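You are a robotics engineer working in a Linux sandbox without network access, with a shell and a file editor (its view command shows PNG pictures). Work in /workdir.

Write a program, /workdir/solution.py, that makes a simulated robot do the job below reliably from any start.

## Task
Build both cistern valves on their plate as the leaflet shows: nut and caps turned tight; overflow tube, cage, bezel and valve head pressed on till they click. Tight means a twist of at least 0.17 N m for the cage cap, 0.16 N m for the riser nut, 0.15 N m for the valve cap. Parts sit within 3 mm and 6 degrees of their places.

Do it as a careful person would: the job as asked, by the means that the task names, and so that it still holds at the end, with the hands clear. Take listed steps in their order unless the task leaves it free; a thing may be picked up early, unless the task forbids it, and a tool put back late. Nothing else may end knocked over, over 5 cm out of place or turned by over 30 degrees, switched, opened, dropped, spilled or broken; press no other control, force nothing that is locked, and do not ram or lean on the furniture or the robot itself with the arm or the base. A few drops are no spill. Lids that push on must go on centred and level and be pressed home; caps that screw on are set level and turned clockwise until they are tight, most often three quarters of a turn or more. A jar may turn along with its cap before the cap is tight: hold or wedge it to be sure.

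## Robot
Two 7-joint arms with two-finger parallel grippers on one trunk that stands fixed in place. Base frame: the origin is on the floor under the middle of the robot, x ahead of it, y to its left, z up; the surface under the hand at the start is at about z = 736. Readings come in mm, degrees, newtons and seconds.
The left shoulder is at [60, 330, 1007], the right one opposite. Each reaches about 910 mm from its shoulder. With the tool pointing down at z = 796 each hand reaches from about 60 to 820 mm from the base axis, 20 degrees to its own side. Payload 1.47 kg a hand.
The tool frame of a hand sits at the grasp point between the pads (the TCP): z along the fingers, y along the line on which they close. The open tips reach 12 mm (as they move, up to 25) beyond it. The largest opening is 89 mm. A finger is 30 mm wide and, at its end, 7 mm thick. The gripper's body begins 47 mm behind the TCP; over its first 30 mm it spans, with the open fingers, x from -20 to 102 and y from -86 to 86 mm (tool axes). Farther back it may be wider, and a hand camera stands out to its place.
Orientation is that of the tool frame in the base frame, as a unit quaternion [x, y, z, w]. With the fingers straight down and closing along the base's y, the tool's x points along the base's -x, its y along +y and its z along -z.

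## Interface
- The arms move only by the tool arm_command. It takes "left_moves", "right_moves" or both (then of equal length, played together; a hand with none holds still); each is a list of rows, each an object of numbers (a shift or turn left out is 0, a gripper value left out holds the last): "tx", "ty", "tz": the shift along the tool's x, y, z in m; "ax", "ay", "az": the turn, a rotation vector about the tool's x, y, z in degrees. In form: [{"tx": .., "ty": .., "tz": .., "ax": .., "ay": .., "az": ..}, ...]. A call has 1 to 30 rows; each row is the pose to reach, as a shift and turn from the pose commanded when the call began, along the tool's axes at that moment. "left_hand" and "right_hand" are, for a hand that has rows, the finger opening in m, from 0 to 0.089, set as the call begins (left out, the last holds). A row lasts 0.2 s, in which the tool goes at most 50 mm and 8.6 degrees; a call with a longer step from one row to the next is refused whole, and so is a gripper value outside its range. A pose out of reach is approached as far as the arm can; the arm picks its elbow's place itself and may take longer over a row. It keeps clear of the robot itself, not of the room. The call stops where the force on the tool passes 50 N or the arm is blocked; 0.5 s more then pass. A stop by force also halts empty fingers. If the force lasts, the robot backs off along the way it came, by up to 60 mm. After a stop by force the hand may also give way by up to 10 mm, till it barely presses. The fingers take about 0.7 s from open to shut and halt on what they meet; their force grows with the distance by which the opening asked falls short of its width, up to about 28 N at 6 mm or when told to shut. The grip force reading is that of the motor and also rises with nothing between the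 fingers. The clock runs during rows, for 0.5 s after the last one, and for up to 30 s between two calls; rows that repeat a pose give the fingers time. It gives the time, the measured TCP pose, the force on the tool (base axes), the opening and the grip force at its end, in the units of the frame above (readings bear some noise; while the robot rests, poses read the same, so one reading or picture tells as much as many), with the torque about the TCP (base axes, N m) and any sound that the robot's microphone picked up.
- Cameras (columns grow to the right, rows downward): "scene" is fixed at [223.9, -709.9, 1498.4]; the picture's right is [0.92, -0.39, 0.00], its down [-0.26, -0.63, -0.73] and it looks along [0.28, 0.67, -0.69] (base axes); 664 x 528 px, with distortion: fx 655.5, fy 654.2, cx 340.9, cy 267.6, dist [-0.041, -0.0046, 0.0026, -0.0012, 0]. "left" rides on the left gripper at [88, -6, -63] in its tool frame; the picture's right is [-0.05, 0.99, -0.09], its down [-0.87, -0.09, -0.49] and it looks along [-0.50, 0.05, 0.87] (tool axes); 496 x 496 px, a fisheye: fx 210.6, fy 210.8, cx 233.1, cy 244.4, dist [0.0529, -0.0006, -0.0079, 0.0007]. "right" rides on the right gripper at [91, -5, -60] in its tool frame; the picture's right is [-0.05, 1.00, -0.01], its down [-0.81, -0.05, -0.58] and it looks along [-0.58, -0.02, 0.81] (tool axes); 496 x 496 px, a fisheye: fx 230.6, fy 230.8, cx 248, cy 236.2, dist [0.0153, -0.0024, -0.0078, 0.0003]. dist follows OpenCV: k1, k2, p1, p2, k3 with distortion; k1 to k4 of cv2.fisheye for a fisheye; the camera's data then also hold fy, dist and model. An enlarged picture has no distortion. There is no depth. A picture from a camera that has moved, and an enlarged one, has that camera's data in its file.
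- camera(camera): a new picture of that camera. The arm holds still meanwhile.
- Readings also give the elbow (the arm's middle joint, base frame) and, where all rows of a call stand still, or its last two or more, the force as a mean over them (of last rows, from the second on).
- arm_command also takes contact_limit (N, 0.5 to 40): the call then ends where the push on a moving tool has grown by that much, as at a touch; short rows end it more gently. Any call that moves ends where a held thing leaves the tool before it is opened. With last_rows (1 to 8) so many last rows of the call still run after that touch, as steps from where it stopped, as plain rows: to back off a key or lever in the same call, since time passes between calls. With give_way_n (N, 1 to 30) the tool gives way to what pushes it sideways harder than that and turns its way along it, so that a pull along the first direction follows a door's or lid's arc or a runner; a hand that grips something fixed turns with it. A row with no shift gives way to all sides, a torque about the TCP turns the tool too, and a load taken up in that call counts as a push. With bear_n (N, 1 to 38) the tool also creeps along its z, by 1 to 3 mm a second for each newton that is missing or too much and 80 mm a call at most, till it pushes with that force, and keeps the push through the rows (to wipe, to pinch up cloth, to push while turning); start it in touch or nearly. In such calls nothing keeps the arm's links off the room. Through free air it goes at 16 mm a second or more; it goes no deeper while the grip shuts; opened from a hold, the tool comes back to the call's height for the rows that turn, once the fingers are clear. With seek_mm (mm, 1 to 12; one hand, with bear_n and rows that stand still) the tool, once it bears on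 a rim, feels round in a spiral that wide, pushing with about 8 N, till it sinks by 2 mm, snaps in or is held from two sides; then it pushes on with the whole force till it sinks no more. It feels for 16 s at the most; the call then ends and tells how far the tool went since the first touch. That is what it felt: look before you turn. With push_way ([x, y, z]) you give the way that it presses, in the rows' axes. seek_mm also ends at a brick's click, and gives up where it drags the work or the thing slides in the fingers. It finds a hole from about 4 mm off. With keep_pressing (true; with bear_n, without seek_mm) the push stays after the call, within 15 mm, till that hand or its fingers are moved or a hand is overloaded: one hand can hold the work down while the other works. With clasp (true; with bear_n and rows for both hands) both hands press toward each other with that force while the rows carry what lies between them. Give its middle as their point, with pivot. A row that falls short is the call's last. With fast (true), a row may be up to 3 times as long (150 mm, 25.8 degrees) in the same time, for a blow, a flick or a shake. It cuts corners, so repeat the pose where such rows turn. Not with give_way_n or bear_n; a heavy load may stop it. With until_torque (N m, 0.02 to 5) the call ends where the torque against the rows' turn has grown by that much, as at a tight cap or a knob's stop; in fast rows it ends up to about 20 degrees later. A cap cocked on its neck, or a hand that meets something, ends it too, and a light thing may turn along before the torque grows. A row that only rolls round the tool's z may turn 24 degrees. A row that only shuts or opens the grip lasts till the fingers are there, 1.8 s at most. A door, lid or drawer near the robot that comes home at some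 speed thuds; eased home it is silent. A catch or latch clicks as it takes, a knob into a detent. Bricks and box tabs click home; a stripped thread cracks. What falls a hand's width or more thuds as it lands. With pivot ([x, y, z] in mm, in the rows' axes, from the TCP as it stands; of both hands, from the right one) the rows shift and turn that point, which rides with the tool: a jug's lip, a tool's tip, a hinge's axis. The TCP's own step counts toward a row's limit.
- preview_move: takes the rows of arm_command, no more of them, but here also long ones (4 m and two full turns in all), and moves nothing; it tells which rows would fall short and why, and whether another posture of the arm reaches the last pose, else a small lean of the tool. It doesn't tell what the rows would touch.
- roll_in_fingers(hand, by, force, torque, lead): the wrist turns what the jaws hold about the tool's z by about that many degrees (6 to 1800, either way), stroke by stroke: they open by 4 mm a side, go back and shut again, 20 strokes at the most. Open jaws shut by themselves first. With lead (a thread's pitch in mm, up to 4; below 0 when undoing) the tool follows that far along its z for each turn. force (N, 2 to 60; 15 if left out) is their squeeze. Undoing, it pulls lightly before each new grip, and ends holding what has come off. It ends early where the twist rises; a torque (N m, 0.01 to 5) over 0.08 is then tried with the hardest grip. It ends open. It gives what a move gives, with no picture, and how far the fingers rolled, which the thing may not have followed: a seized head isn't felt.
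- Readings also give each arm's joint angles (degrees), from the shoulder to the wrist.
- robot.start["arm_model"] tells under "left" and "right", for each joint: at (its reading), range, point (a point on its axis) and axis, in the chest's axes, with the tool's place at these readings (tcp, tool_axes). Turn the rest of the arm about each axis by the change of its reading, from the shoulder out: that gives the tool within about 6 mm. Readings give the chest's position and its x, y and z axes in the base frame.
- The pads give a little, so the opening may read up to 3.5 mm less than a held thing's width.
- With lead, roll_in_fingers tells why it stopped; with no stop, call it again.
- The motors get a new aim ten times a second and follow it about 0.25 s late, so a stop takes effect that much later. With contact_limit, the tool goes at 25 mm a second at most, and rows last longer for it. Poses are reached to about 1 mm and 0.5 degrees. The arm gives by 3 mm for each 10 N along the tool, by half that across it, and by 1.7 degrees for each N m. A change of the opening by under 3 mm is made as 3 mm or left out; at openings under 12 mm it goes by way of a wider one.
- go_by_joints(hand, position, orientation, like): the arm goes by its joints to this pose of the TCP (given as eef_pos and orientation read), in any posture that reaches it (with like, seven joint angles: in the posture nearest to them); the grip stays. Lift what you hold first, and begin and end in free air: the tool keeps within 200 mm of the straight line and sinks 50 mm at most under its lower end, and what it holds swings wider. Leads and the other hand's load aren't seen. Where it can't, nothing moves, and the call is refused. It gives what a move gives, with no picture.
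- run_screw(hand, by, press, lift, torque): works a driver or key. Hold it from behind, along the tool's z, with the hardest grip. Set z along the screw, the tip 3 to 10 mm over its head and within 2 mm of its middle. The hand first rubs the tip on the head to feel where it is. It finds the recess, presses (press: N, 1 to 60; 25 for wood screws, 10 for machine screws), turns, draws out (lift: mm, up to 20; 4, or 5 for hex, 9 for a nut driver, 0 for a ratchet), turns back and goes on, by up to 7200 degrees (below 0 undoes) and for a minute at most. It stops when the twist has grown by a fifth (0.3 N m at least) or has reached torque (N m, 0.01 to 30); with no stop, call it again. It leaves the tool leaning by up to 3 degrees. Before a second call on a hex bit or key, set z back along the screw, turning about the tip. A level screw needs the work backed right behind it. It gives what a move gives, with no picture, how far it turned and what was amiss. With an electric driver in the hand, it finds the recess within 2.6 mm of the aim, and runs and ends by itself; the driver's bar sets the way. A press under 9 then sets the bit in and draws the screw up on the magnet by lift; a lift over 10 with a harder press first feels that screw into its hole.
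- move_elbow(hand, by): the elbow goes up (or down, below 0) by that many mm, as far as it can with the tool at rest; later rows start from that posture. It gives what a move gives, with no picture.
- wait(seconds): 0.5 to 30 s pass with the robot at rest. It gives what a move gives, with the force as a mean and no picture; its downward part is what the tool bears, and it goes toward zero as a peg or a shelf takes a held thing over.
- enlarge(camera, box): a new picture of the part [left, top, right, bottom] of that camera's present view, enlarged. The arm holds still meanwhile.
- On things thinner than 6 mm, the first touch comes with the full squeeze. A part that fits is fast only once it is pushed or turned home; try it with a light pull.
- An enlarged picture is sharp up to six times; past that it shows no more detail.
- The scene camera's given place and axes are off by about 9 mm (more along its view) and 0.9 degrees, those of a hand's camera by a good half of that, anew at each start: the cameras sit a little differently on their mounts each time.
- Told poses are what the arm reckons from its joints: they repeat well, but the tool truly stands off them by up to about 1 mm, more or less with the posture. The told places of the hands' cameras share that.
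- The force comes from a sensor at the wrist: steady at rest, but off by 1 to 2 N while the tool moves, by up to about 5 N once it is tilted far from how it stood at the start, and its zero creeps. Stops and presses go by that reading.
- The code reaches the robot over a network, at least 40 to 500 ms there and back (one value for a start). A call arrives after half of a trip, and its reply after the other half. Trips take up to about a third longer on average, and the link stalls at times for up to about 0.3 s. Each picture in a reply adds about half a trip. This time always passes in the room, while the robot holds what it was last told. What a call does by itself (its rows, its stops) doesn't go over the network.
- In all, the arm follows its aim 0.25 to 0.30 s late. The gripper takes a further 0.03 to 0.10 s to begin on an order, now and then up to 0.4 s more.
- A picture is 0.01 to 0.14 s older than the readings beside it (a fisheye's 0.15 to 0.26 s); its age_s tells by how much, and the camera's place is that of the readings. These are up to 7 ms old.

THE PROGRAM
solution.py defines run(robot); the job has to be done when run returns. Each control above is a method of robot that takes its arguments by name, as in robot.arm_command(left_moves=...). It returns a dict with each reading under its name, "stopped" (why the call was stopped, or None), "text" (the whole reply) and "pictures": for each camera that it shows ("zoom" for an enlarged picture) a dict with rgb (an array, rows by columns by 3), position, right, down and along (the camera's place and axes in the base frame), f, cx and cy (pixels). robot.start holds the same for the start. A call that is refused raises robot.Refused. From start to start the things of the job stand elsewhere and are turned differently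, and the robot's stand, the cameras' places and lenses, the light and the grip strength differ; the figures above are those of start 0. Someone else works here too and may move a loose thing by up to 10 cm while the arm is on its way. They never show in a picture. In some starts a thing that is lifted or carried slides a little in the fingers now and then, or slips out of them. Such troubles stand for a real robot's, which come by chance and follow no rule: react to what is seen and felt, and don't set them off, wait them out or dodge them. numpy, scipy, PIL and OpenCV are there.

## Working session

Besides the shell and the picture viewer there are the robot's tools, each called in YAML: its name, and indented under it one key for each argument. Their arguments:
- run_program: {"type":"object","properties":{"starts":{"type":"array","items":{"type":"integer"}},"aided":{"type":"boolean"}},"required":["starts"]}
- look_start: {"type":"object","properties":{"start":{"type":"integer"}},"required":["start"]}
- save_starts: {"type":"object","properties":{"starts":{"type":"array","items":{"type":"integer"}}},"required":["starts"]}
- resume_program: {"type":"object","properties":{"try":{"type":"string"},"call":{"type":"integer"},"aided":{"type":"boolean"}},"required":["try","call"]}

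Start 0 reads:
clock: 0.0
left_eef_pos: [471.9, 250.7, 999.1]
left_orientation: [0.001, 1.0, -0.003, 0.001]
left_force: [0.0, 0.0, 0.0]
left_moment: [0.0, 0.0, 0.0]
left_grip_width: 88.8
left_grip_force: 0.0
left_joint angles: [93.1, -37.4, -66.6, 121.0, -34.5, 78.1, -140.5]
left_elbow: [117.0, 488.1, 1253.0]
right_eef_pos: [443.3, -133.2, 1036.6]
right_orientation: [0.0, 1.0, 0.0, 0.0]
right_force: [0.0, 0.0, 0.0]
right_moment: [0.0, 0.0, 0.0]
right_grip_width: 88.8
right_grip_force: 0.0
right_joint angles: [55.6, -10.4, -26.0, 115.5, -4.8, 74.0, -148.8]
right_elbow: [74.8, -349.0, 1303.9]
chest position: [-0.0, -0.1, 1007.0]
chest axes: [[1.0, -0.0001, 0.0], [0.0001, 1.0, 0.0], [0.0, 0.0, 1.0]]
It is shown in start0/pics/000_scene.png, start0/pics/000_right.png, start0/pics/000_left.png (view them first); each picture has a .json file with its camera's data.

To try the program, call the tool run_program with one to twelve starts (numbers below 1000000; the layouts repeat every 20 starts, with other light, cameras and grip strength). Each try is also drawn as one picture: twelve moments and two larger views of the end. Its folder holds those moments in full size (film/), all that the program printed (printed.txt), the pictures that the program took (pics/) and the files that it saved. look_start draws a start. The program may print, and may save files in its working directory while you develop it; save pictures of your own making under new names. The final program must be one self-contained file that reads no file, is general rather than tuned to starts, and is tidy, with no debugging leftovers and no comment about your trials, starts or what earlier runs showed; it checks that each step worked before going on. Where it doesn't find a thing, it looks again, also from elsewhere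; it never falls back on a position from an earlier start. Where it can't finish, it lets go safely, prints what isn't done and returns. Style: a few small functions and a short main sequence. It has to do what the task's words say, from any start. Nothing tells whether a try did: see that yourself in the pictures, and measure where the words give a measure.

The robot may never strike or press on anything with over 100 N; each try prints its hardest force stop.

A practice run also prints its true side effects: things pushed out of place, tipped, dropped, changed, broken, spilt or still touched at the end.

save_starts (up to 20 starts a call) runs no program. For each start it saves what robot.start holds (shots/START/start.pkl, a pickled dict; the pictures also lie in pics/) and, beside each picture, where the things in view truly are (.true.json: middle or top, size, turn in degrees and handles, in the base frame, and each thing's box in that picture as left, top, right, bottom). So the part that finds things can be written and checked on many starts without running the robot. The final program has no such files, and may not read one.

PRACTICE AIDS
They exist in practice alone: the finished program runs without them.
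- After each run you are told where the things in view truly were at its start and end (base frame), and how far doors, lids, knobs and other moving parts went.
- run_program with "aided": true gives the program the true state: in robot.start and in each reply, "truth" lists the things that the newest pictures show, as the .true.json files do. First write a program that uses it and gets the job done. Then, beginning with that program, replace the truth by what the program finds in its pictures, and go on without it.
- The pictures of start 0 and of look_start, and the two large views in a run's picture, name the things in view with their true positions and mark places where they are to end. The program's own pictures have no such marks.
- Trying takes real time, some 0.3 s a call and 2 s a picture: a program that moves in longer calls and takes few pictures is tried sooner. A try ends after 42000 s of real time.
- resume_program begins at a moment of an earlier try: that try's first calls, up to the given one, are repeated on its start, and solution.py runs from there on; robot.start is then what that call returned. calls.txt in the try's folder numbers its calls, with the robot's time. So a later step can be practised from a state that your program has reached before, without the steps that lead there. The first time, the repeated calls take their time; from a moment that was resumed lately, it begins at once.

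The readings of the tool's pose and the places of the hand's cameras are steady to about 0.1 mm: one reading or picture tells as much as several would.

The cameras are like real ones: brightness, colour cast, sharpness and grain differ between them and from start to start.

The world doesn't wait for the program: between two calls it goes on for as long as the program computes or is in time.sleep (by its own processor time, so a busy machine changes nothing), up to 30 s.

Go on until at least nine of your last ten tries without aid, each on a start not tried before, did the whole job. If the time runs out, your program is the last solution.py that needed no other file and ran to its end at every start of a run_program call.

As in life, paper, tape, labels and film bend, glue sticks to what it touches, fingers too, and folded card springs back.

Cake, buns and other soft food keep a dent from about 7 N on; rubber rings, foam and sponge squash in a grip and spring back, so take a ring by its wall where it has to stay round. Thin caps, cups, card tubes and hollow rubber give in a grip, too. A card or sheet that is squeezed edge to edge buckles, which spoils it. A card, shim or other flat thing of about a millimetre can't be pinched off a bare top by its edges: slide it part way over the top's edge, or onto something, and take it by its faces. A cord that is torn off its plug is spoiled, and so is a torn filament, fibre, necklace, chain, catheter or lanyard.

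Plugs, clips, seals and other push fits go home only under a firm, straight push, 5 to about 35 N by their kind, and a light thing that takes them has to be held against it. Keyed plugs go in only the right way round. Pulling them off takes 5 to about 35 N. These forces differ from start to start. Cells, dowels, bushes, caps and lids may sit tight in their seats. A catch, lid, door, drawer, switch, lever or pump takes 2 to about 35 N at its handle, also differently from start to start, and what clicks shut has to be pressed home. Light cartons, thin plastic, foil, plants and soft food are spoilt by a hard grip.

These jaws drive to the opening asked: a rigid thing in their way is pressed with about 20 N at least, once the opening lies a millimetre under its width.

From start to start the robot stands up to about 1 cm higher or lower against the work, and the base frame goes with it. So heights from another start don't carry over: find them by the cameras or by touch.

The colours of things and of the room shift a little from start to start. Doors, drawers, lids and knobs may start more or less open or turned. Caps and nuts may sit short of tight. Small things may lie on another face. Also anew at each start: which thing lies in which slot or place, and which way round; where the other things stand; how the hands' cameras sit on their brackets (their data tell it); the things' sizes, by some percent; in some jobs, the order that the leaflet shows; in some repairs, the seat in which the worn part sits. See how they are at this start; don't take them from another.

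```bash
cd /workdir; ls -laR . | head -50; cat start0/pics/*.json; nproc; free -g
```

```text
.:
total 16
drwxr-xr-x  4 agent agent 4096 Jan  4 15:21 .
drwxr-xr-x 22 root  root  4096 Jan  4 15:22 ..
drwxr-xr-x  2 agent agent 4096 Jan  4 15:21 pics
drwxr-xr-x  3 agent agent 4096 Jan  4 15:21 start0

./pics:
total 8
drwxr-xr-x 2 agent agent 4096 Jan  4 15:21 .
drwxr-xr-x 4 agent agent 4096 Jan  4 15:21 ..

./start0:
total 12
drwxr-xr-x 3 agent agent 4096 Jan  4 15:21 .
drwxr-xr-x 4 agent agent 4096 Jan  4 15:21 ..
drwxr-xr-x 2 agent agent 4096 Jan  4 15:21 pics

./start0/pics:
total 1212
drwxr-xr-x 2 agent agent   4096 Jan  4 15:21 .
drwxr-xr-x 3 agent agent   4096 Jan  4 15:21 ..
-rw-r--r-- 1 agent agent    270 Jan  1  1970 000_left.json
-rw-r--r-- 1 agent agent 384590 Jan  1  1970 000_left.png
-rw-r--r-- 1 agent agent    273 Jan  1  1970 000_right.json
-rw-r--r-- 1 agent agent 285099 Jan  1  1970 000_right.png
-rw-r--r-- 1 agent agent    274 Jan  1  1970 000_scene.json
-rw-r--r-- 1 agent agent 545643 Jan  1  1970 000_scene.png
{"position": [384.2, 244.7, 1062.7], "right": [0.0478, 0.9953, 0.0846], "down": [0.865, -0.0836, 0.4946], "along": [0.4994, 0.0495, -0.865], "f": 210.6, "cx": 233.1, "cy": 244.4, "fy": 210.8, "dist": [0.0529, -0.0006, -0.0079, 0.0007], "model": "fisheye", "age_s": 0.22}{"position": [353.1, -138.5, 1096.9], "right": [0.0507, 0.9987, 0.01], "down": [0.8099, -0.0469, 0.5847], "along": [0.5844, -0.0216, -0.8111], "f": 230.6, "cx": 248.0, "cy": 236.2, "fy": 230.8, "dist": [0.0153, -0.0024, -0.0078, 0.0003], "model": "fisheye", "age_s": 0.214}{"position": [223.9, -709.9, 1498.4], "right": [0.9225, -0.386, 0.0], "down": [-0.2644, -0.6319, -0.7286], "along": [0.2813, 0.6721, -0.685], "f": 655.5, "cx": 340.9, "cy": 267.6, "fy": 654.2, "dist": [-0.041, -0.0046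, 0.0026, -0.0012, 0], "model": "radial", "age_s": 0.072}2
               total        used        free      shared  buff/cache   available
Mem:               3           0           3           0           0           3
Swap:              0           0           0
```

View /workdir/start0/pics/000_scene.png

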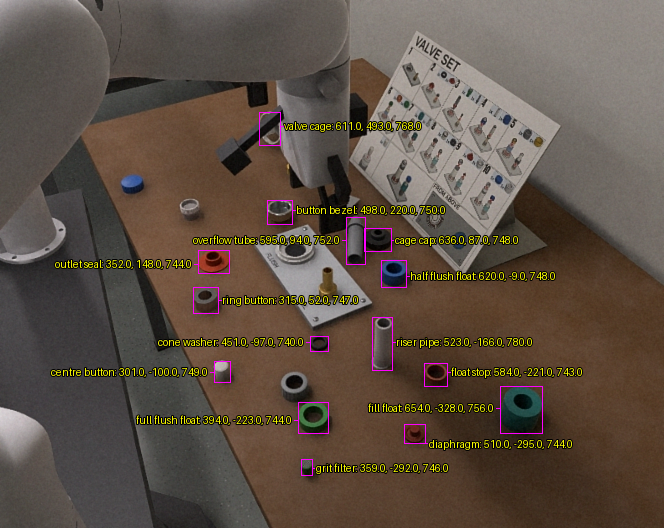

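View /workdir/start0/pics/000_right.png

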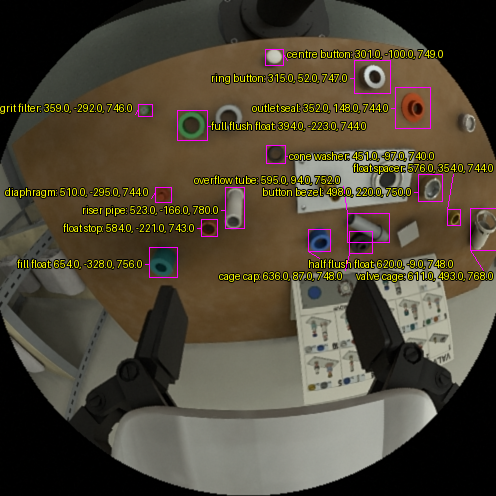

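View /workdir/start0/pics/000_left.png

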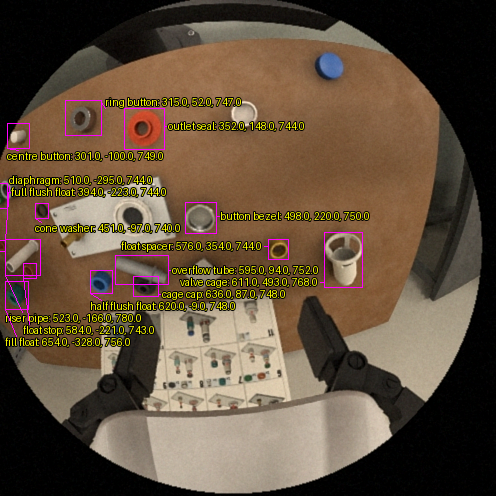

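save_starts:
  starts: [0,1,2,3,4,5,6,7,8,9,10,11,12,13,14,15,16,17,18,19]

```text
shots/0: start.pkl, pics/000_scene.true.json, pics/000_right.true.json, pics/000_left.true.json
shots/1: start.pkl, pics/000_scene.true.json, pics/000_right.true.json, pics/000_left.true.json
shots/2: start.pkl, pics/000_scene.true.json, pics/000_right.true.json, pics/000_left.true.json
shots/3: start.pkl, pics/000_scene.true.json, pics/000_right.true.json, pics/000_left.true.json
shots/4: start.pkl, pics/000_scene.true.json, pics/000_right.true.json, pics/000_left.true.json
shots/5: start.pkl, pics/000_scene.true.json, pics/000_right.true.json, pics/000_left.true.json
shots/6: start.pkl, pics/000_scene.true.json, pics/000_right.true.json, pics/000_left.true.json
shots/7: start.pkl, pics/000_scene.true.json, pics/000_right.true.json, pics/000_left.true.json
shots/8: start.pkl, pics/000_scene.true.json, pics/000_right.true.json, pics/000_left.true.json
shots/9: start.pkl, pics/000_scene.true.json, pics/000_right.true.json, pics/000_left.true.json
shots/10: start.pkl, pics/000_scene.true.json, pics/000_right.true.json, pics/000_left.true.json
shots/11: start.pkl, pics/000_scene.true.json, pics/000_right.true.json, pics/000_left.true.json
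shots/12: start.pkl, pics/000_scene.true.json, pics/000_right.true.json, pics/000_left.true.json
shots/13: start.pkl, pics/000_scene.true.json, pics/000_right.true.json, pics/000_left.true.json
shots/14: start.pkl, pics/000_scene.true.json, pics/000_right.true.json, pics/000_left.true.json
shots/15: start.pkl, pics/000_scene.true.json, pics/000_right.true.json, pics/000_left.true.json
shots/16: start.pkl, pics/000_scene.true.json, pics/000_right.true.json, pics/000_left.true.json
shots/17: start.pkl, pics/000_scene.true.json, pics/000_right.true.json, pics/000_left.true.json
shots/18: start.pkl, pics/000_scene.true.json, pics/000_right.true.json, pics/000_left.true.json
shots/19: start.pkl, pics/000_scene.true.json, pics/000_right.true.json, pics/000_left.true.json
```

```bash
cd /workdir; ls -la shots/0 shots/0/pics; cat shots/0/pics/000_right.true.json; echo; python3 -c "
import pickle
s=pickle.load(open('shots/0/start.pkl','rb'))
for k,v in s.items():
    if k=='pictures':
        for c,p in v.items(): print(c,{a:(b if a!='rgb' else b.shape) for a,b in p.items()})
    else: print(k,v)
"; python3 -c "
import sys,numpy,scipy,cv2,PIL
print(sys.version,numpy.__version__,scipy.__version__,cv2.__version__,PIL.__version__)"; pip list 2>/dev/null
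```

```text
shots/0:
total 2488
drwxr-xr-x  3 agent agent    4096 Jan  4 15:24 .
drwxr-xr-x 22 agent agent    4096 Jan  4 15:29 ..
drwxr-xr-x  2 agent agent    4096 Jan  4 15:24 pics
-rw-r--r--  1 agent agent 2532828 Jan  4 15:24 start.pkl

shots/0/pics:
total 1220
drwxr-xr-x 2 agent agent   4096 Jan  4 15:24 .
drwxr-xr-x 3 agent agent   4096 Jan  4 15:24 ..
-rw-r--r-- 1 agent agent    270 Jan  1  1970 000_left.json
-rw-r--r-- 1 agent agent 384245 Jan  1  1970 000_left.png
-rw-r--r-- 1 agent agent   2708 Jan  1  1970 000_left.true.json
-rw-r--r-- 1 agent agent    273 Jan  1  1970 000_right.json
-rw-r--r-- 1 agent agent 272118 Jan  1  1970 000_right.png
-rw-r--r-- 1 agent agent   2752 Jan  1  1970 000_right.true.json
-rw-r--r-- 1 agent agent    274 Jan  1  1970 000_scene.json
-rw-r--r-- 1 agent agent 553227 Jan  1  1970 000_scene.png
-rw-r--r-- 1 agent agent   2728 Jan  1  1970 000_scene.true.json
{"time_s": 0.0, "things": [{"name": "outlet seal", "centre": [352.0, 148.0, 744.0], "size": [54.0, 54.0, 17.0], "yaw": 122.0, "tilt": 0, "foot_top_z": [736.0, 753.0], "box": [395, 87, 430, 128]}, {"name": "half flush float", "centre": [620.0, -9.0, 748.0], "size": [41.0, 41.0, 24.0], "yaw": 7.0, "tilt": 0, "foot_top_z": [736.0, 760.0], "box": [308, 229, 330, 251]}, {"name": "float spacer", "centre": [576.0, 354.0, 744.0], "size": [33.0, 33.0, 16.0], "yaw": 172.0, "tilt": 0, "foot_top_z": [736.0, 753.0], "box": [447, 209, 460, 225]}, {"name": "full flush float", "centre": [394.0, -223.0, 744.0], "size": [41.0, 41.0, 16.0], "yaw": 60.0, "tilt": 0, "foot_top_z": [736.0, 753.0], "box": [177, 110, 207, 140]}, {"name": "ring button", "centre": [315.0, 52.0, 747.0], "size": [37.0, 37.0, 22.0], "yaw": 123.0, "tilt": 0, "foot_top_z": [736.0, 758.0], "box": [354, 60, 390, 93]}, {"name":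 "centre button", "centre": [301.0, -100.0, 749.0], "size": [20.0, 20.0, 25.0], "yaw": 153.0, "tilt": 0, "foot_top_z": [736.0, 762.0], "box": [265, 49, 283, 65]}, {"name": "cone washer", "centre": [451.0, -97.0, 740.0], "size": [28.0, 28.0, 7.0], "yaw": 16.0, "tilt": 0, "foot_top_z": [736.0, 744.0], "box": [266, 145, 285, 163]}, {"name": "grit filter", "centre": [359.0, -292.0, 746.0], "size": [16.0, 16.0, 20.0], "yaw": -150.0, "tilt": 0, "foot_top_z": [736.0, 757.0], "box": [138, 104, 152, 116]}, {"name": "riser pipe", "centre": [523.0, -166.0, 780.0], "size": [28.0, 28.0, 87.0], "yaw": 109.0, "tilt": 0, "foot_top_z": [736.0, 823.0], "box": [225, 187, 244, 228]}, {"name": "float stop", "centre": [584.0, -221.0, 743.0], "size": [31.0, 31.0, 13.0], "yaw": 152.0, "tilt": 0, "foot_top_z": [736.0, 749.0], "box": [201, 219, 217, 236]}, {"name": "fill float", "centre": [654.0, -328.0, 756.0], "size": [50.0, 50.0, 39.0], "yaw": 61.0, "tilt": 0, "foot_top_z": [736.0, 775.0], "box": [149, 247, 177, 277]}, {"name": "diaphragm", "centre": [510.0, -295.0, 744.0], "size": [28.0, 28.0, 15.0], "yaw": -111.0, "tilt": 0, "foot_top_z": [736.0, 751.0], "box": [155, 187, 171, 202]}, {"name": "overflow tube", "centre": [595.0, 94.0, 752.0], "size": [35.0, 35.0, 100.0], "yaw": -25.0, "tilt": 94, "foot_top_z": [728.0, 776.0], "box": [347, 213, 389, 242]}, {"name": "valve cage", "centre": [611.0, 493.0, 768.0], "size": [88.0, 88.0, 113.0], "yaw": 26.0, "tilt": 102, "foot_top_z": [713.0, 823.0], "box": [470, 208, 497, 250]}, {"name": "cage cap", "centre": [636.0, 87.0, 748.0], "size": [48.0, 48.0, 23.0], "yaw": 171.0, "tilt": 0, "foot_top_z": [736.0, 759.0], "box": [349, 231, 372, 253]}, {"name": "button bezel", "centre": [498.0, 220.0, 750.0], "size": [45.0, 45.0, 28.0], "yaw": -41.0, "tilt": 0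, "foot_top_z": [736.0, 764.0], "box": [418, 174, 442, 201]}]}
stopped None
text clock: 0.0
left_eef_pos: [471.9, 250.7, 999.1]
left_orientation: [0.001, 1.0, -0.003, 0.001]
left_force: [0.0, 0.0, 0.0]
left_moment: [0.0, 0.0, 0.0]
left_grip_width: 88.8
left_grip_force: 0.0
left_joint angles: [93.1, -37.4, -66.6, 121.0, -34.5, 78.1, -140.5]
left_elbow: [117.0, 488.1, 1253.0]
right_eef_pos: [443.3, -133.2, 1036.6]
right_orientation: [0.0, 1.0, 0.0, 0.0]
right_force: [0.0, 0.0, 0.0]
right_moment: [0.0, 0.0, 0.0]
right_grip_width: 88.8
right_grip_force: 0.0
right_joint angles: [55.6, -10.4, -26.0, 115.5, -4.8, 74.0, -148.8]
right_elbow: [74.8, -349.0, 1303.9]
chest position: [-0.0, -0.1, 1007.0]
chest axes: [[1.0, -0.0001, 0.0], [0.0001, 1.0, 0.0], [0.0, 0.0, 1.0]]
clock 0.0
left_eef_pos [471.9, 250.7, 999.1]
left_orientation [0.001, 1.0, -0.003, 0.001]
left_force [0.0, 0.0, 0.0]
left_moment [0.0, 0.0, 0.0]
left_grip_width 88.8
left_grip_force 0.0
left_joint angles [93.1, -37.4, -66.6, 121.0, -34.5, 78.1, -140.5]
left_elbow [117.0, 488.1, 1253.0]
right_eef_pos [443.3, -133.2, 1036.6]
right_orientation [0.0, 1.0, 0.0, 0.0]
right_force [0.0, 0.0, 0.0]
right_moment [0.0, 0.0, 0.0]
right_grip_width 88.8
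right_grip_force 0.0
right_joint angles [55.6, -10.4, -26.0, 115.5, -4.8, 74.0, -148.8]
right_elbow [74.8, -349.0, 1303.9]
chest position [-0.0, -0.1, 1007.0]
chest axes [[1.0, -0.0001, 0.0], [0.0001, 1.0, 0.0], [0.0, 0.0, 1.0]]
scene {'position': array([ 223.9, -709.9, 1498.4]), 'right': array([ 0.9225, -0.386 ,  0.    ]), 'down': array([-0.2644, -0.6319, -0.7286]), 'along': array([ 0.2813,  0.6721, -0.685 ]), 'f': 655.5, 'cx': 340.9, 'cy': 267.6, 'fy': 654.2, 'dist': array([-0.041 , -0.0046,  0.0026, -0.0012,  0.    ]), 'model': 'radial', 'age_s': 0.072, 'rgb': (528, 664, 3)}
right {'position': array([ 353.1, -138.5, 1096.9]), 'right': array([0.0507, 0.9987, 0.01  ]), 'down': array([ 0.8099, -0.0469,  0.5847]), 'along': array([ 0.5844, -0.0216, -0.8111]), 'f': 230.6, 'cx': 248.0, 'cy': 236.2, 'fy': 230.8, 'dist': array([ 0.0153, -0.0024, -0.0078,  0.0003]), 'model': 'fisheye', 'age_s': 0.214, 'rgb': (496, 496, 3)}
left {'position': array([ 384.2,  244.7, 1062.7]), 'right': array([0.0478, 0.9953, 0.0846]), 'down': array([ 0.865 , -0.0836,  0.4946]), 'along': array([ 0.4994,  0.0495, -0.865 ]), 'f': 210.6, 'cx': 233.1, 'cy': 244.4, 'fy': 210.8, 'dist': array([ 0.0529, -0.0006, -0.0079,  0.0007]), 'model': 'fisheye', 'age_s': 0.22, 'rgb': (496, 496, 3)}
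arm_model {'left': {'at': [93.07, -37.37, -66.59, 120.98, -34.47, 78.1, -140.5], 'range': [[-175.0, 175.0], [-116.0, 118.0], [-175.0, 175.0], [-3.0, 181.0], [-175.0, 175.0], [-95.0, 178.0], [-175.0, 175.0]], 'point': [[60.0, 330.0, 0.0], [60.0, 330.0, 0.0], [69.5, 507.6, 232.9], [116.8, 488.4, 245.5], [413.2, 300.3, 238.7], [413.2, 300.3, 238.7], [471.8, 251.4, 142.0]], 'axis': [[0.0, 0.0, -1.0], [0.9986, -0.0536, 0.0], [-0.0325, -0.606, -0.7948], [0.4358, 0.707, -0.557], [-0.7544, 0.6244, 0.2023], [0.6371, 0.7708, -0.0033], [-0.0009, 0.005, 1.0]], 'slides': [False, False, False, False, False, False, False], 'tcp': [472.0, 250.6, -7.8], 'tool_axes': [[-1.0, 0.0012, -0.0009], [0.0012, 1.0, -0.005], [0.0009, -0.005, -1.0]]}, 'right': {'at': [55.56, -10.45, -26.04, 115.51, -4.77, 73.96, -148.78], 'range': [[-175.0, 175.0], [-116.0, 118.0], [-175.0, 175.0], [-3.0, 181.0], [-175.0, 175.0], [-95.0, 178.0], [-175.0, 175.0]], 'point': [[60.0, -330.0, 0.0], [60.0, -330.0, 0.0], [29.9, -373.8, 288.1], [75.2, -348.6, 296.7], [378.3, -172.5, 276.3], [378.3, -172.5, 276.3], [443.3, -133.1, 179.2]], 'axis': [[0.0, 0.0, 1.0], [-0.8247, 0.5656, 0.0], [-0.1026, -0.1496, 0.9834], [-0.4968, 0.8642, 0.0796], [0.822, 0.4979, -0.2764], [-0.5182, 0.8553, -0.0003], [0.0001, -0.0004, -1.0]], 'slides': [False, False, False, False, False, False, False], 'tcp': [443.3, -133.2, 29.4], 'tool_axes': [[-1.0, 0.0002, -0.0001], [0.0002, 1.0, -0.0004], [0.0001, -0.0004, -1.0]]}}
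3.13.15 (main, Aug  5 2026, 12:25:43) [GCC 15.3.0] 2.3.5 1.16.1 4.12.0 12.3.0
```

```bash
cd /workdir; python3 -c "
import json,glob
for s in range(20):
    d={}
    for c in ['scene','left','right']:
        for t in json.load(open(f'shots/{s}/pics/000_{c}.true.json'))['things']:
            d[t['name']]=t
    print('---',s,len(d))
    if s<4:
      for n,t in sorted(d.items()): print(n,{k:v for k,v in t.items() if k not in('name','box')})
    else: print(sorted(d))
"
python3 -c "
from PIL import Image
for g in range(5):
    im=Image.new('RGB',(664*2,528*2))
    for i in range(4):
        im.paste(Image.open(f'/workdir/shots/{g*4+i}/pics/000_scene.png'),((i%2)*664,(i//2)*528))
    im.save(f'/tmp/sc{g}.png')
"
```

```text
--- 0 16
button bezel {'centre': [498.0, 220.0, 750.0], 'size': [45.0, 45.0, 28.0], 'yaw': -41.0, 'tilt': 0, 'foot_top_z': [736.0, 764.0]}
cage cap {'centre': [636.0, 87.0, 748.0], 'size': [48.0, 48.0, 23.0], 'yaw': 171.0, 'tilt': 0, 'foot_top_z': [736.0, 759.0]}
centre button {'centre': [301.0, -100.0, 749.0], 'size': [20.0, 20.0, 25.0], 'yaw': 153.0, 'tilt': 0, 'foot_top_z': [736.0, 762.0]}
cone washer {'centre': [451.0, -97.0, 740.0], 'size': [28.0, 28.0, 7.0], 'yaw': 16.0, 'tilt': 0, 'foot_top_z': [736.0, 744.0]}
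diaphragm {'centre': [510.0, -295.0, 744.0], 'size': [28.0, 28.0, 15.0], 'yaw': -111.0, 'tilt': 0, 'foot_top_z': [736.0, 751.0]}
fill float {'centre': [654.0, -328.0, 756.0], 'size': [50.0, 50.0, 39.0], 'yaw': 61.0, 'tilt': 0, 'foot_top_z': [736.0, 775.0]}
float spacer {'centre': [576.0, 354.0, 744.0], 'size': [33.0, 33.0, 16.0], 'yaw': 172.0, 'tilt': 0, 'foot_top_z': [736.0, 753.0]}
float stop {'centre': [584.0, -221.0, 743.0], 'size': [31.0, 31.0, 13.0], 'yaw': 152.0, 'tilt': 0, 'foot_top_z': [736.0, 749.0]}
full flush float {'centre': [394.0, -223.0, 744.0], 'size': [41.0, 41.0, 16.0], 'yaw': 60.0, 'tilt': 0, 'foot_top_z': [736.0, 753.0]}
grit filter {'centre': [359.0, -292.0, 746.0], 'size': [16.0, 16.0, 20.0], 'yaw': -150.0, 'tilt': 0, 'foot_top_z': [736.0, 757.0]}
half flush float {'centre': [620.0, -9.0, 748.0], 'size': [41.0, 41.0, 24.0], 'yaw': 7.0, 'tilt': 0, 'foot_top_z': [736.0, 760.0]}
outlet seal {'centre': [352.0, 148.0, 744.0], 'size': [54.0, 54.0, 17.0], 'yaw': 122.0, 'tilt': 0, 'foot_top_z': [736.0, 753.0]}
overflow tube {'centre': [595.0, 94.0, 752.0], 'size': [35.0, 35.0, 100.0], 'yaw': -25.0, 'tilt': 94, 'foot_top_z': [728.0, 776.0]}
ring button {'centre': [315.0, 52.0, 747.0], 'size': [37.0, 37.0, 22.0], 'yaw': 123.0, 'tilt': 0, 'foot_top_z': [736.0, 758.0]}
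riser pipe {'centre': [523.0, -166.0, 780.0], 'size': [28.0, 28.0, 87.0], 'yaw': 109.0, 'tilt': 0, 'foot_top_z': [736.0, 823.0]}
valve cage {'centre': [611.0, 493.0, 768.0], 'size': [88.0, 88.0, 113.0], 'yaw': 26.0, 'tilt': 102, 'foot_top_z': [713.0, 823.0]}
--- 1 16
button bezel {'centre': [399.0, -74.0, 745.0], 'size': [47.0, 47.0, 29.0], 'yaw': 24.0, 'tilt': 0, 'foot_top_z': [731.0, 760.0]}
cage cap {'centre': [385.0, 331.0, 743.0], 'size': [50.0, 50.0, 24.0], 'yaw': 14.0, 'tilt': 0, 'foot_top_z': [731.0, 755.0]}
centre button {'centre': [321.0, -424.0, 744.0], 'size': [21.0, 21.0, 26.0], 'yaw': 123.0, 'tilt': 0, 'foot_top_z': [731.0, 757.0]}
cone washer {'centre': [548.0, 130.0, 735.0], 'size': [29.0, 29.0, 8.0], 'yaw': 42.0, 'tilt': 0, 'foot_top_z': [731.0, 739.0]}
diaphragm {'centre': [607.0, -87.0, 739.0], 'size': [29.0, 29.0, 15.0], 'yaw': 87.0, 'tilt': 0, 'foot_top_z': [731.0, 746.0]}
fill float {'centre': [424.0, 132.0, 751.0], 'size': [52.0, 52.0, 40.0], 'yaw': -77.0, 'tilt': 0, 'foot_top_z': [731.0, 771.0]}
float spacer {'centre': [528.0, -521.0, 740.0], 'size': [35.0, 35.0, 17.0], 'yaw': 84.0, 'tilt': 0, 'foot_top_z': [731.0, 748.0]}
float stop {'centre': [663.0, -92.0, 738.0], 'size': [33.0, 33.0, 13.0], 'yaw': 174.0, 'tilt': 0, 'foot_top_z': [731.0, 744.0]}
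full flush float {'centre': [597.0, -430.0, 740.0], 'size': [42.0, 42.0, 17.0], 'yaw': -10.0, 'tilt': 0, 'foot_top_z': [731.0, 748.0]}
grit filter {'centre': [707.0, 114.0, 742.0], 'size': [16.0, 16.0, 21.0], 'yaw': -158.0, 'tilt': 0, 'foot_top_z': [731.0, 752.0]}
half flush float {'centre': [668.0, -175.0, 744.0], 'size': [42.0, 42.0, 25.0], 'yaw': 117.0, 'tilt': 0, 'foot_top_z': [731.0, 756.0]}
outlet seal {'centre': [369.0, -340.0, 740.0], 'size': [56.0, 56.0, 17.0], 'yaw': -61.0, 'tilt': 0, 'foot_top_z': [731.0, 748.0]}
overflow tube {'centre': [332.0, 98.0, 748.0], 'size': [37.0, 37.0, 104.0], 'yaw': 176.0, 'tilt': 94, 'foot_top_z': [723.0, 772.0]}
ring button {'centre': [438.0, 221.0, 743.0], 'size': [39.0, 39.0, 23.0], 'yaw': 143.0, 'tilt': 0, 'foot_top_z': [731.0, 754.0]}
riser pipe {'centre': [472.0, -191.0, 776.0], 'size': [30.0, 30.0, 90.0], 'yaw': 167.0, 'tilt': 0, 'foot_top_z': [731.0, 821.0]}
valve cage {'centre': [777.0, 219.0, 764.0], 'size': [91.0, 91.0, 117.0], 'yaw': -137.0, 'tilt': 102, 'foot_top_z': [707.0, 821.0]}
--- 2 16
button bezel {'centre': [526.0, -123.0, 755.0], 'size': [51.0, 51.0, 31.0], 'yaw': -17.0, 'tilt': 0, 'foot_top_z': [740.0, 771.0]}
cage cap {'centre': [646.0, 91.0, 753.0], 'size': [54.0, 54.0, 26.0], 'yaw': 46.0, 'tilt': 0, 'foot_top_z': [740.0, 766.0]}
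centre button {'centre': [263.0, 596.0, 754.0], 'size': [23.0, 23.0, 29.0], 'yaw': -42.0, 'tilt': 0, 'foot_top_z': [740.0, 768.0]}
cone washer {'centre': [363.0, 148.0, 744.0], 'size': [31.0, 31.0, 8.0], 'yaw': 123.0, 'tilt': 0, 'foot_top_z': [740.0, 748.0]}
diaphragm {'centre': [340.0, 222.0, 748.0], 'size': [31.0, 31.0, 17.0], 'yaw': 13.0, 'tilt': 0, 'foot_top_z': [740.0, 756.0]}
fill float {'centre': [410.0, -114.0, 761.0], 'size': [56.0, 56.0, 43.0], 'yaw': -115.0, 'tilt': 0, 'foot_top_z': [740.0, 783.0]}
float spacer {'centre': [637.0, -34.0, 749.0], 'size': [37.0, 37.0, 19.0], 'yaw': 69.0, 'tilt': 0, 'foot_top_z': [740.0, 758.0]}
float stop {'centre': [592.0, 277.0, 747.0], 'size': [35.0, 35.0, 14.0], 'yaw': 110.0, 'tilt': 0, 'foot_top_z': [740.0, 754.0]}
full flush float {'centre': [521.0, 504.0, 749.0], 'size': [46.0, 46.0, 18.0], 'yaw': 180.0, 'tilt': 0, 'foot_top_z': [740.0, 758.0]}
grit filter {'centre': [532.0, -264.0, 751.0], 'size': [17.0, 17.0, 23.0], 'yaw': -140.0, 'tilt': 0, 'foot_top_z': [740.0, 763.0]}
half flush float {'centre': [437.0, 480.0, 753.0], 'size': [46.0, 46.0, 27.0], 'yaw': -18.0, 'tilt': 0, 'foot_top_z': [740.0, 767.0]}
outlet seal {'centre': [776.0, -154.0, 749.0], 'size': [60.0, 60.0, 19.0], 'yaw': 63.0, 'tilt': 0, 'foot_top_z': [740.0, 758.0]}
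overflow tube {'centre': [396.0, 75.0, 757.0], 'size': [40.0, 40.0, 112.0], 'yaw': 176.0, 'tilt': 94, 'foot_top_z': [731.0, 784.0]}
ring button {'centre': [574.0, 16.0, 752.0], 'size': [42.0, 42.0, 25.0], 'yaw': -93.0, 'tilt': 0, 'foot_top_z': [740.0, 765.0]}
riser pipe {'centre': [543.0, -207.0, 788.0], 'size': [32.0, 32.0, 98.0], 'yaw': -82.0, 'tilt': 0, 'foot_top_z': [740.0, 837.0]}
valve cage {'centre': [466.0, 343.0, 782.0], 'size': [99.0, 99.0, 127.0], 'yaw': -99.0, 'tilt': 97, 'foot_top_z': [726.0, 838.0]}
--- 3 16
button bezel {'centre': [593.0, -124.0, 745.0], 'size': [50.0, 50.0, 30.0], 'yaw': 175.0, 'tilt': 0, 'foot_top_z': [730.0, 761.0]}
cage cap {'centre': [449.0, -185.0, 743.0], 'size': [53.0, 53.0, 25.0], 'yaw': -53.0, 'tilt': 0, 'foot_top_z': [730.0, 756.0]}
centre button {'centre': [494.0, -99.0, 744.0], 'size': [22.0, 22.0, 28.0], 'yaw': 4.0, 'tilt': 0, 'foot_top_z': [730.0, 758.0]}
cone washer {'centre': [382.0, 246.0, 734.0], 'size': [31.0, 31.0, 8.0], 'yaw': -156.0, 'tilt': 0, 'foot_top_z': [730.0, 738.0]}
diaphragm {'centre': [522.0, -149.0, 738.0], 'size': [31.0, 31.0, 16.0], 'yaw': 4.0, 'tilt': 0, 'foot_top_z': [730.0, 746.0]}
fill float {'centre': [377.0, -126.0, 751.0], 'size': [55.0, 55.0, 43.0], 'yaw': 91.0, 'tilt': 0, 'foot_top_z': [730.0, 773.0]}
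float spacer {'centre': [262.0, 392.0, 739.0], 'size': [37.0, 37.0, 18.0], 'yaw': -154.0, 'tilt': 0, 'foot_top_z': [730.0, 748.0]}
float stop {'centre': [386.0, 447.0, 737.0], 'size': [35.0, 35.0, 14.0], 'yaw': -136.0, 'tilt': 0, 'foot_top_z': [730.0, 744.0]}
full flush float {'centre': [373.0, 310.0, 739.0], 'size': [45.0, 45.0, 18.0], 'yaw': 41.0, 'tilt': 0, 'foot_top_z': [730.0, 748.0]}
grit filter {'centre': [304.0, 233.0, 741.0], 'size': [17.0, 17.0, 22.0], 'yaw': -73.0, 'tilt': 0, 'foot_top_z': [730.0, 753.0]}
half flush float {'centre': [246.0, 516.0, 743.0], 'size': [45.0, 45.0, 26.0], 'yaw': 57.0, 'tilt': 0, 'foot_top_z': [730.0, 757.0]}
outlet seal {'centre': [360.0, 67.0, 739.0], 'size': [59.0, 59.0, 18.0], 'yaw': -97.0, 'tilt': 0, 'foot_top_z': [730.0, 748.0]}
overflow tube {'centre': [542.0, 134.0, 748.0], 'size': [39.0, 39.0, 110.0], 'yaw': 169.0, 'tilt': 94, 'foot_top_z': [721.0, 774.0]}
ring button {'centre': [443.0, 330.0, 742.0], 'size': [41.0, 41.0, 24.0], 'yaw': 103.0, 'tilt': 0, 'foot_top_z': [730.0, 755.0]}
riser pipe {'centre': [585.0, 3.0, 778.0], 'size': [31.0, 31.0, 95.0], 'yaw': -97.0, 'tilt': 0, 'foot_top_z': [730.0, 826.0]}
valve cage {'centre': [516.0, 468.0, 765.0], 'size': [96.0, 96.0, 124.0], 'yaw': 168.0, 'tilt': 102, 'foot_top_z': [705.0, 826.0]}
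--- 4 16
['button bezel', 'cage cap', 'centre button', 'cone washer', 'diaphragm', 'fill float', 'float spacer', 'float stop', 'full flush float', 'grit filter', 'half flush float', 'outlet seal', 'overflow tube', 'ring button', 'riser pipe', 'valve cage']
--- 5 16
['button bezel', 'cage cap', 'centre button', 'cone washer', 'diaphragm', 'fill float', 'float spacer', 'float stop', 'full flush float', 'grit filter', 'half flush float', 'outlet seal', 'overflow tube', 'ring button', 'riser pipe', 'valve cage']
--- 6 16
['button bezel', 'cage cap', 'centre button', 'cone washer', 'diaphragm', 'fill float', 'float spacer', 'float stop', 'full flush float', 'grit filter', 'half flush float', 'outlet seal', 'overflow tube', 'ring button', 'riser pipe', 'valve cage']
--- 7 16
['button bezel', 'cage cap', 'centre button', 'cone washer', 'diaphragm', 'fill float', 'float spacer', 'float stop', 'full flush float', 'grit filter', 'half flush float', 'outlet seal', 'overflow tube', 'ring button', 'riser pipe', 'valve cage']
--- 8 16
['button bezel', 'cage cap', 'centre button', 'cone washer', 'diaphragm', 'fill float', 'float spacer', 'float stop', 'full flush float', 'grit filter', 'half flush float', 'outlet seal', 'overflow tube', 'ring button', 'riser pipe', 'valve cage']
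--- 9 16
['button bezel', 'cage cap', 'centre button', 'cone washer', 'diaphragm', 'fill float', 'float spacer', 'float stop', 'full flush float', 'grit filter', 'half flush float', 'outlet seal', 'overflow tube', 'ring button', 'riser pipe', 'valve cage']
--- 10 16
['button bezel', 'cage cap', 'centre button', 'cone washer', 'diaphragm', 'fill float', 'float spacer', 'float stop', 'full flush float', 'grit filter', 'half flush float', 'outlet seal', 'overflow tube', 'ring button', 'riser pipe', 'valve cage']
--- 11 16
['button bezel', 'cage cap', 'centre button', 'cone washer', 'diaphragm', 'fill float', 'float spacer', 'float stop', 'full flush float', 'grit filter', 'half flush float', 'outlet seal', 'overflow tube', 'ring button', 'riser pipe', 'valve cage']
--- 12 16
['button bezel', 'cage cap', 'centre button', 'cone washer', 'diaphragm', 'fill float', 'float spacer', 'float stop', 'full flush float', 'grit filter', 'half flush float', 'outlet seal', 'overflow tube', 'ring button', 'riser pipe', 'valve cage']
--- 13 16
['button bezel', 'cage cap', 'centre button', 'cone washer', 'diaphragm', 'fill float', 'float spacer', 'float stop', 'full flush float', 'grit filter', 'half flush float', 'outlet seal', 'overflow tube', 'ring button', 'riser pipe', 'valve cage']
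--- 14 16
['button bezel', 'cage cap', 'centre button', 'cone washer', 'diaphragm', 'fill float', 'float spacer', 'float stop', 'full flush float', 'grit filter', 'half flush float', 'outlet seal', 'overflow tube', 'ring button', 'riser pipe', 'valve cage']
--- 15 16
['button bezel', 'cage cap', 'centre button', 'cone washer', 'diaphragm', 'fill float', 'float spacer', 'float stop', 'full flush float', 'grit filter', 'half flush float', 'outlet seal', 'overflow tube', 'ring button', 'riser pipe', 'valve cage']
--- 16 16
['button bezel', 'cage cap', 'centre button', 'cone washer', 'diaphragm', 'fill float', 'float spacer', 'float stop', 'full flush float', 'grit filter', 'half flush float', 'outlet seal', 'overflow tube', 'ring button', 'riser pipe', 'valve cage']
--- 17 16
['button bezel', 'cage cap', 'centre button', 'cone washer', 'diaphragm', 'fill float', 'float spacer', 'float stop', 'full flush float', 'grit filter', 'half flush float', 'outlet seal', 'overflow tube', 'ring button', 'riser pipe', 'valve cage']
--- 18 16
['button bezel', 'cage cap', 'centre button', 'cone washer', 'diaphragm', 'fill float', 'float spacer', 'float stop', 'full flush float', 'grit filter', 'half flush float', 'outlet seal', 'overflow tube', 'ring button', 'riser pipe', 'valve cage']
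--- 19 16
['button bezel', 'cage cap', 'centre button', 'cone washer', 'diaphragm', 'fill float', 'float spacer', 'float stop', 'full flush float', 'grit filter', 'half flush float', 'outlet seal', 'overflow tube', 'ring button', 'riser pipe', 'valve cage']
```

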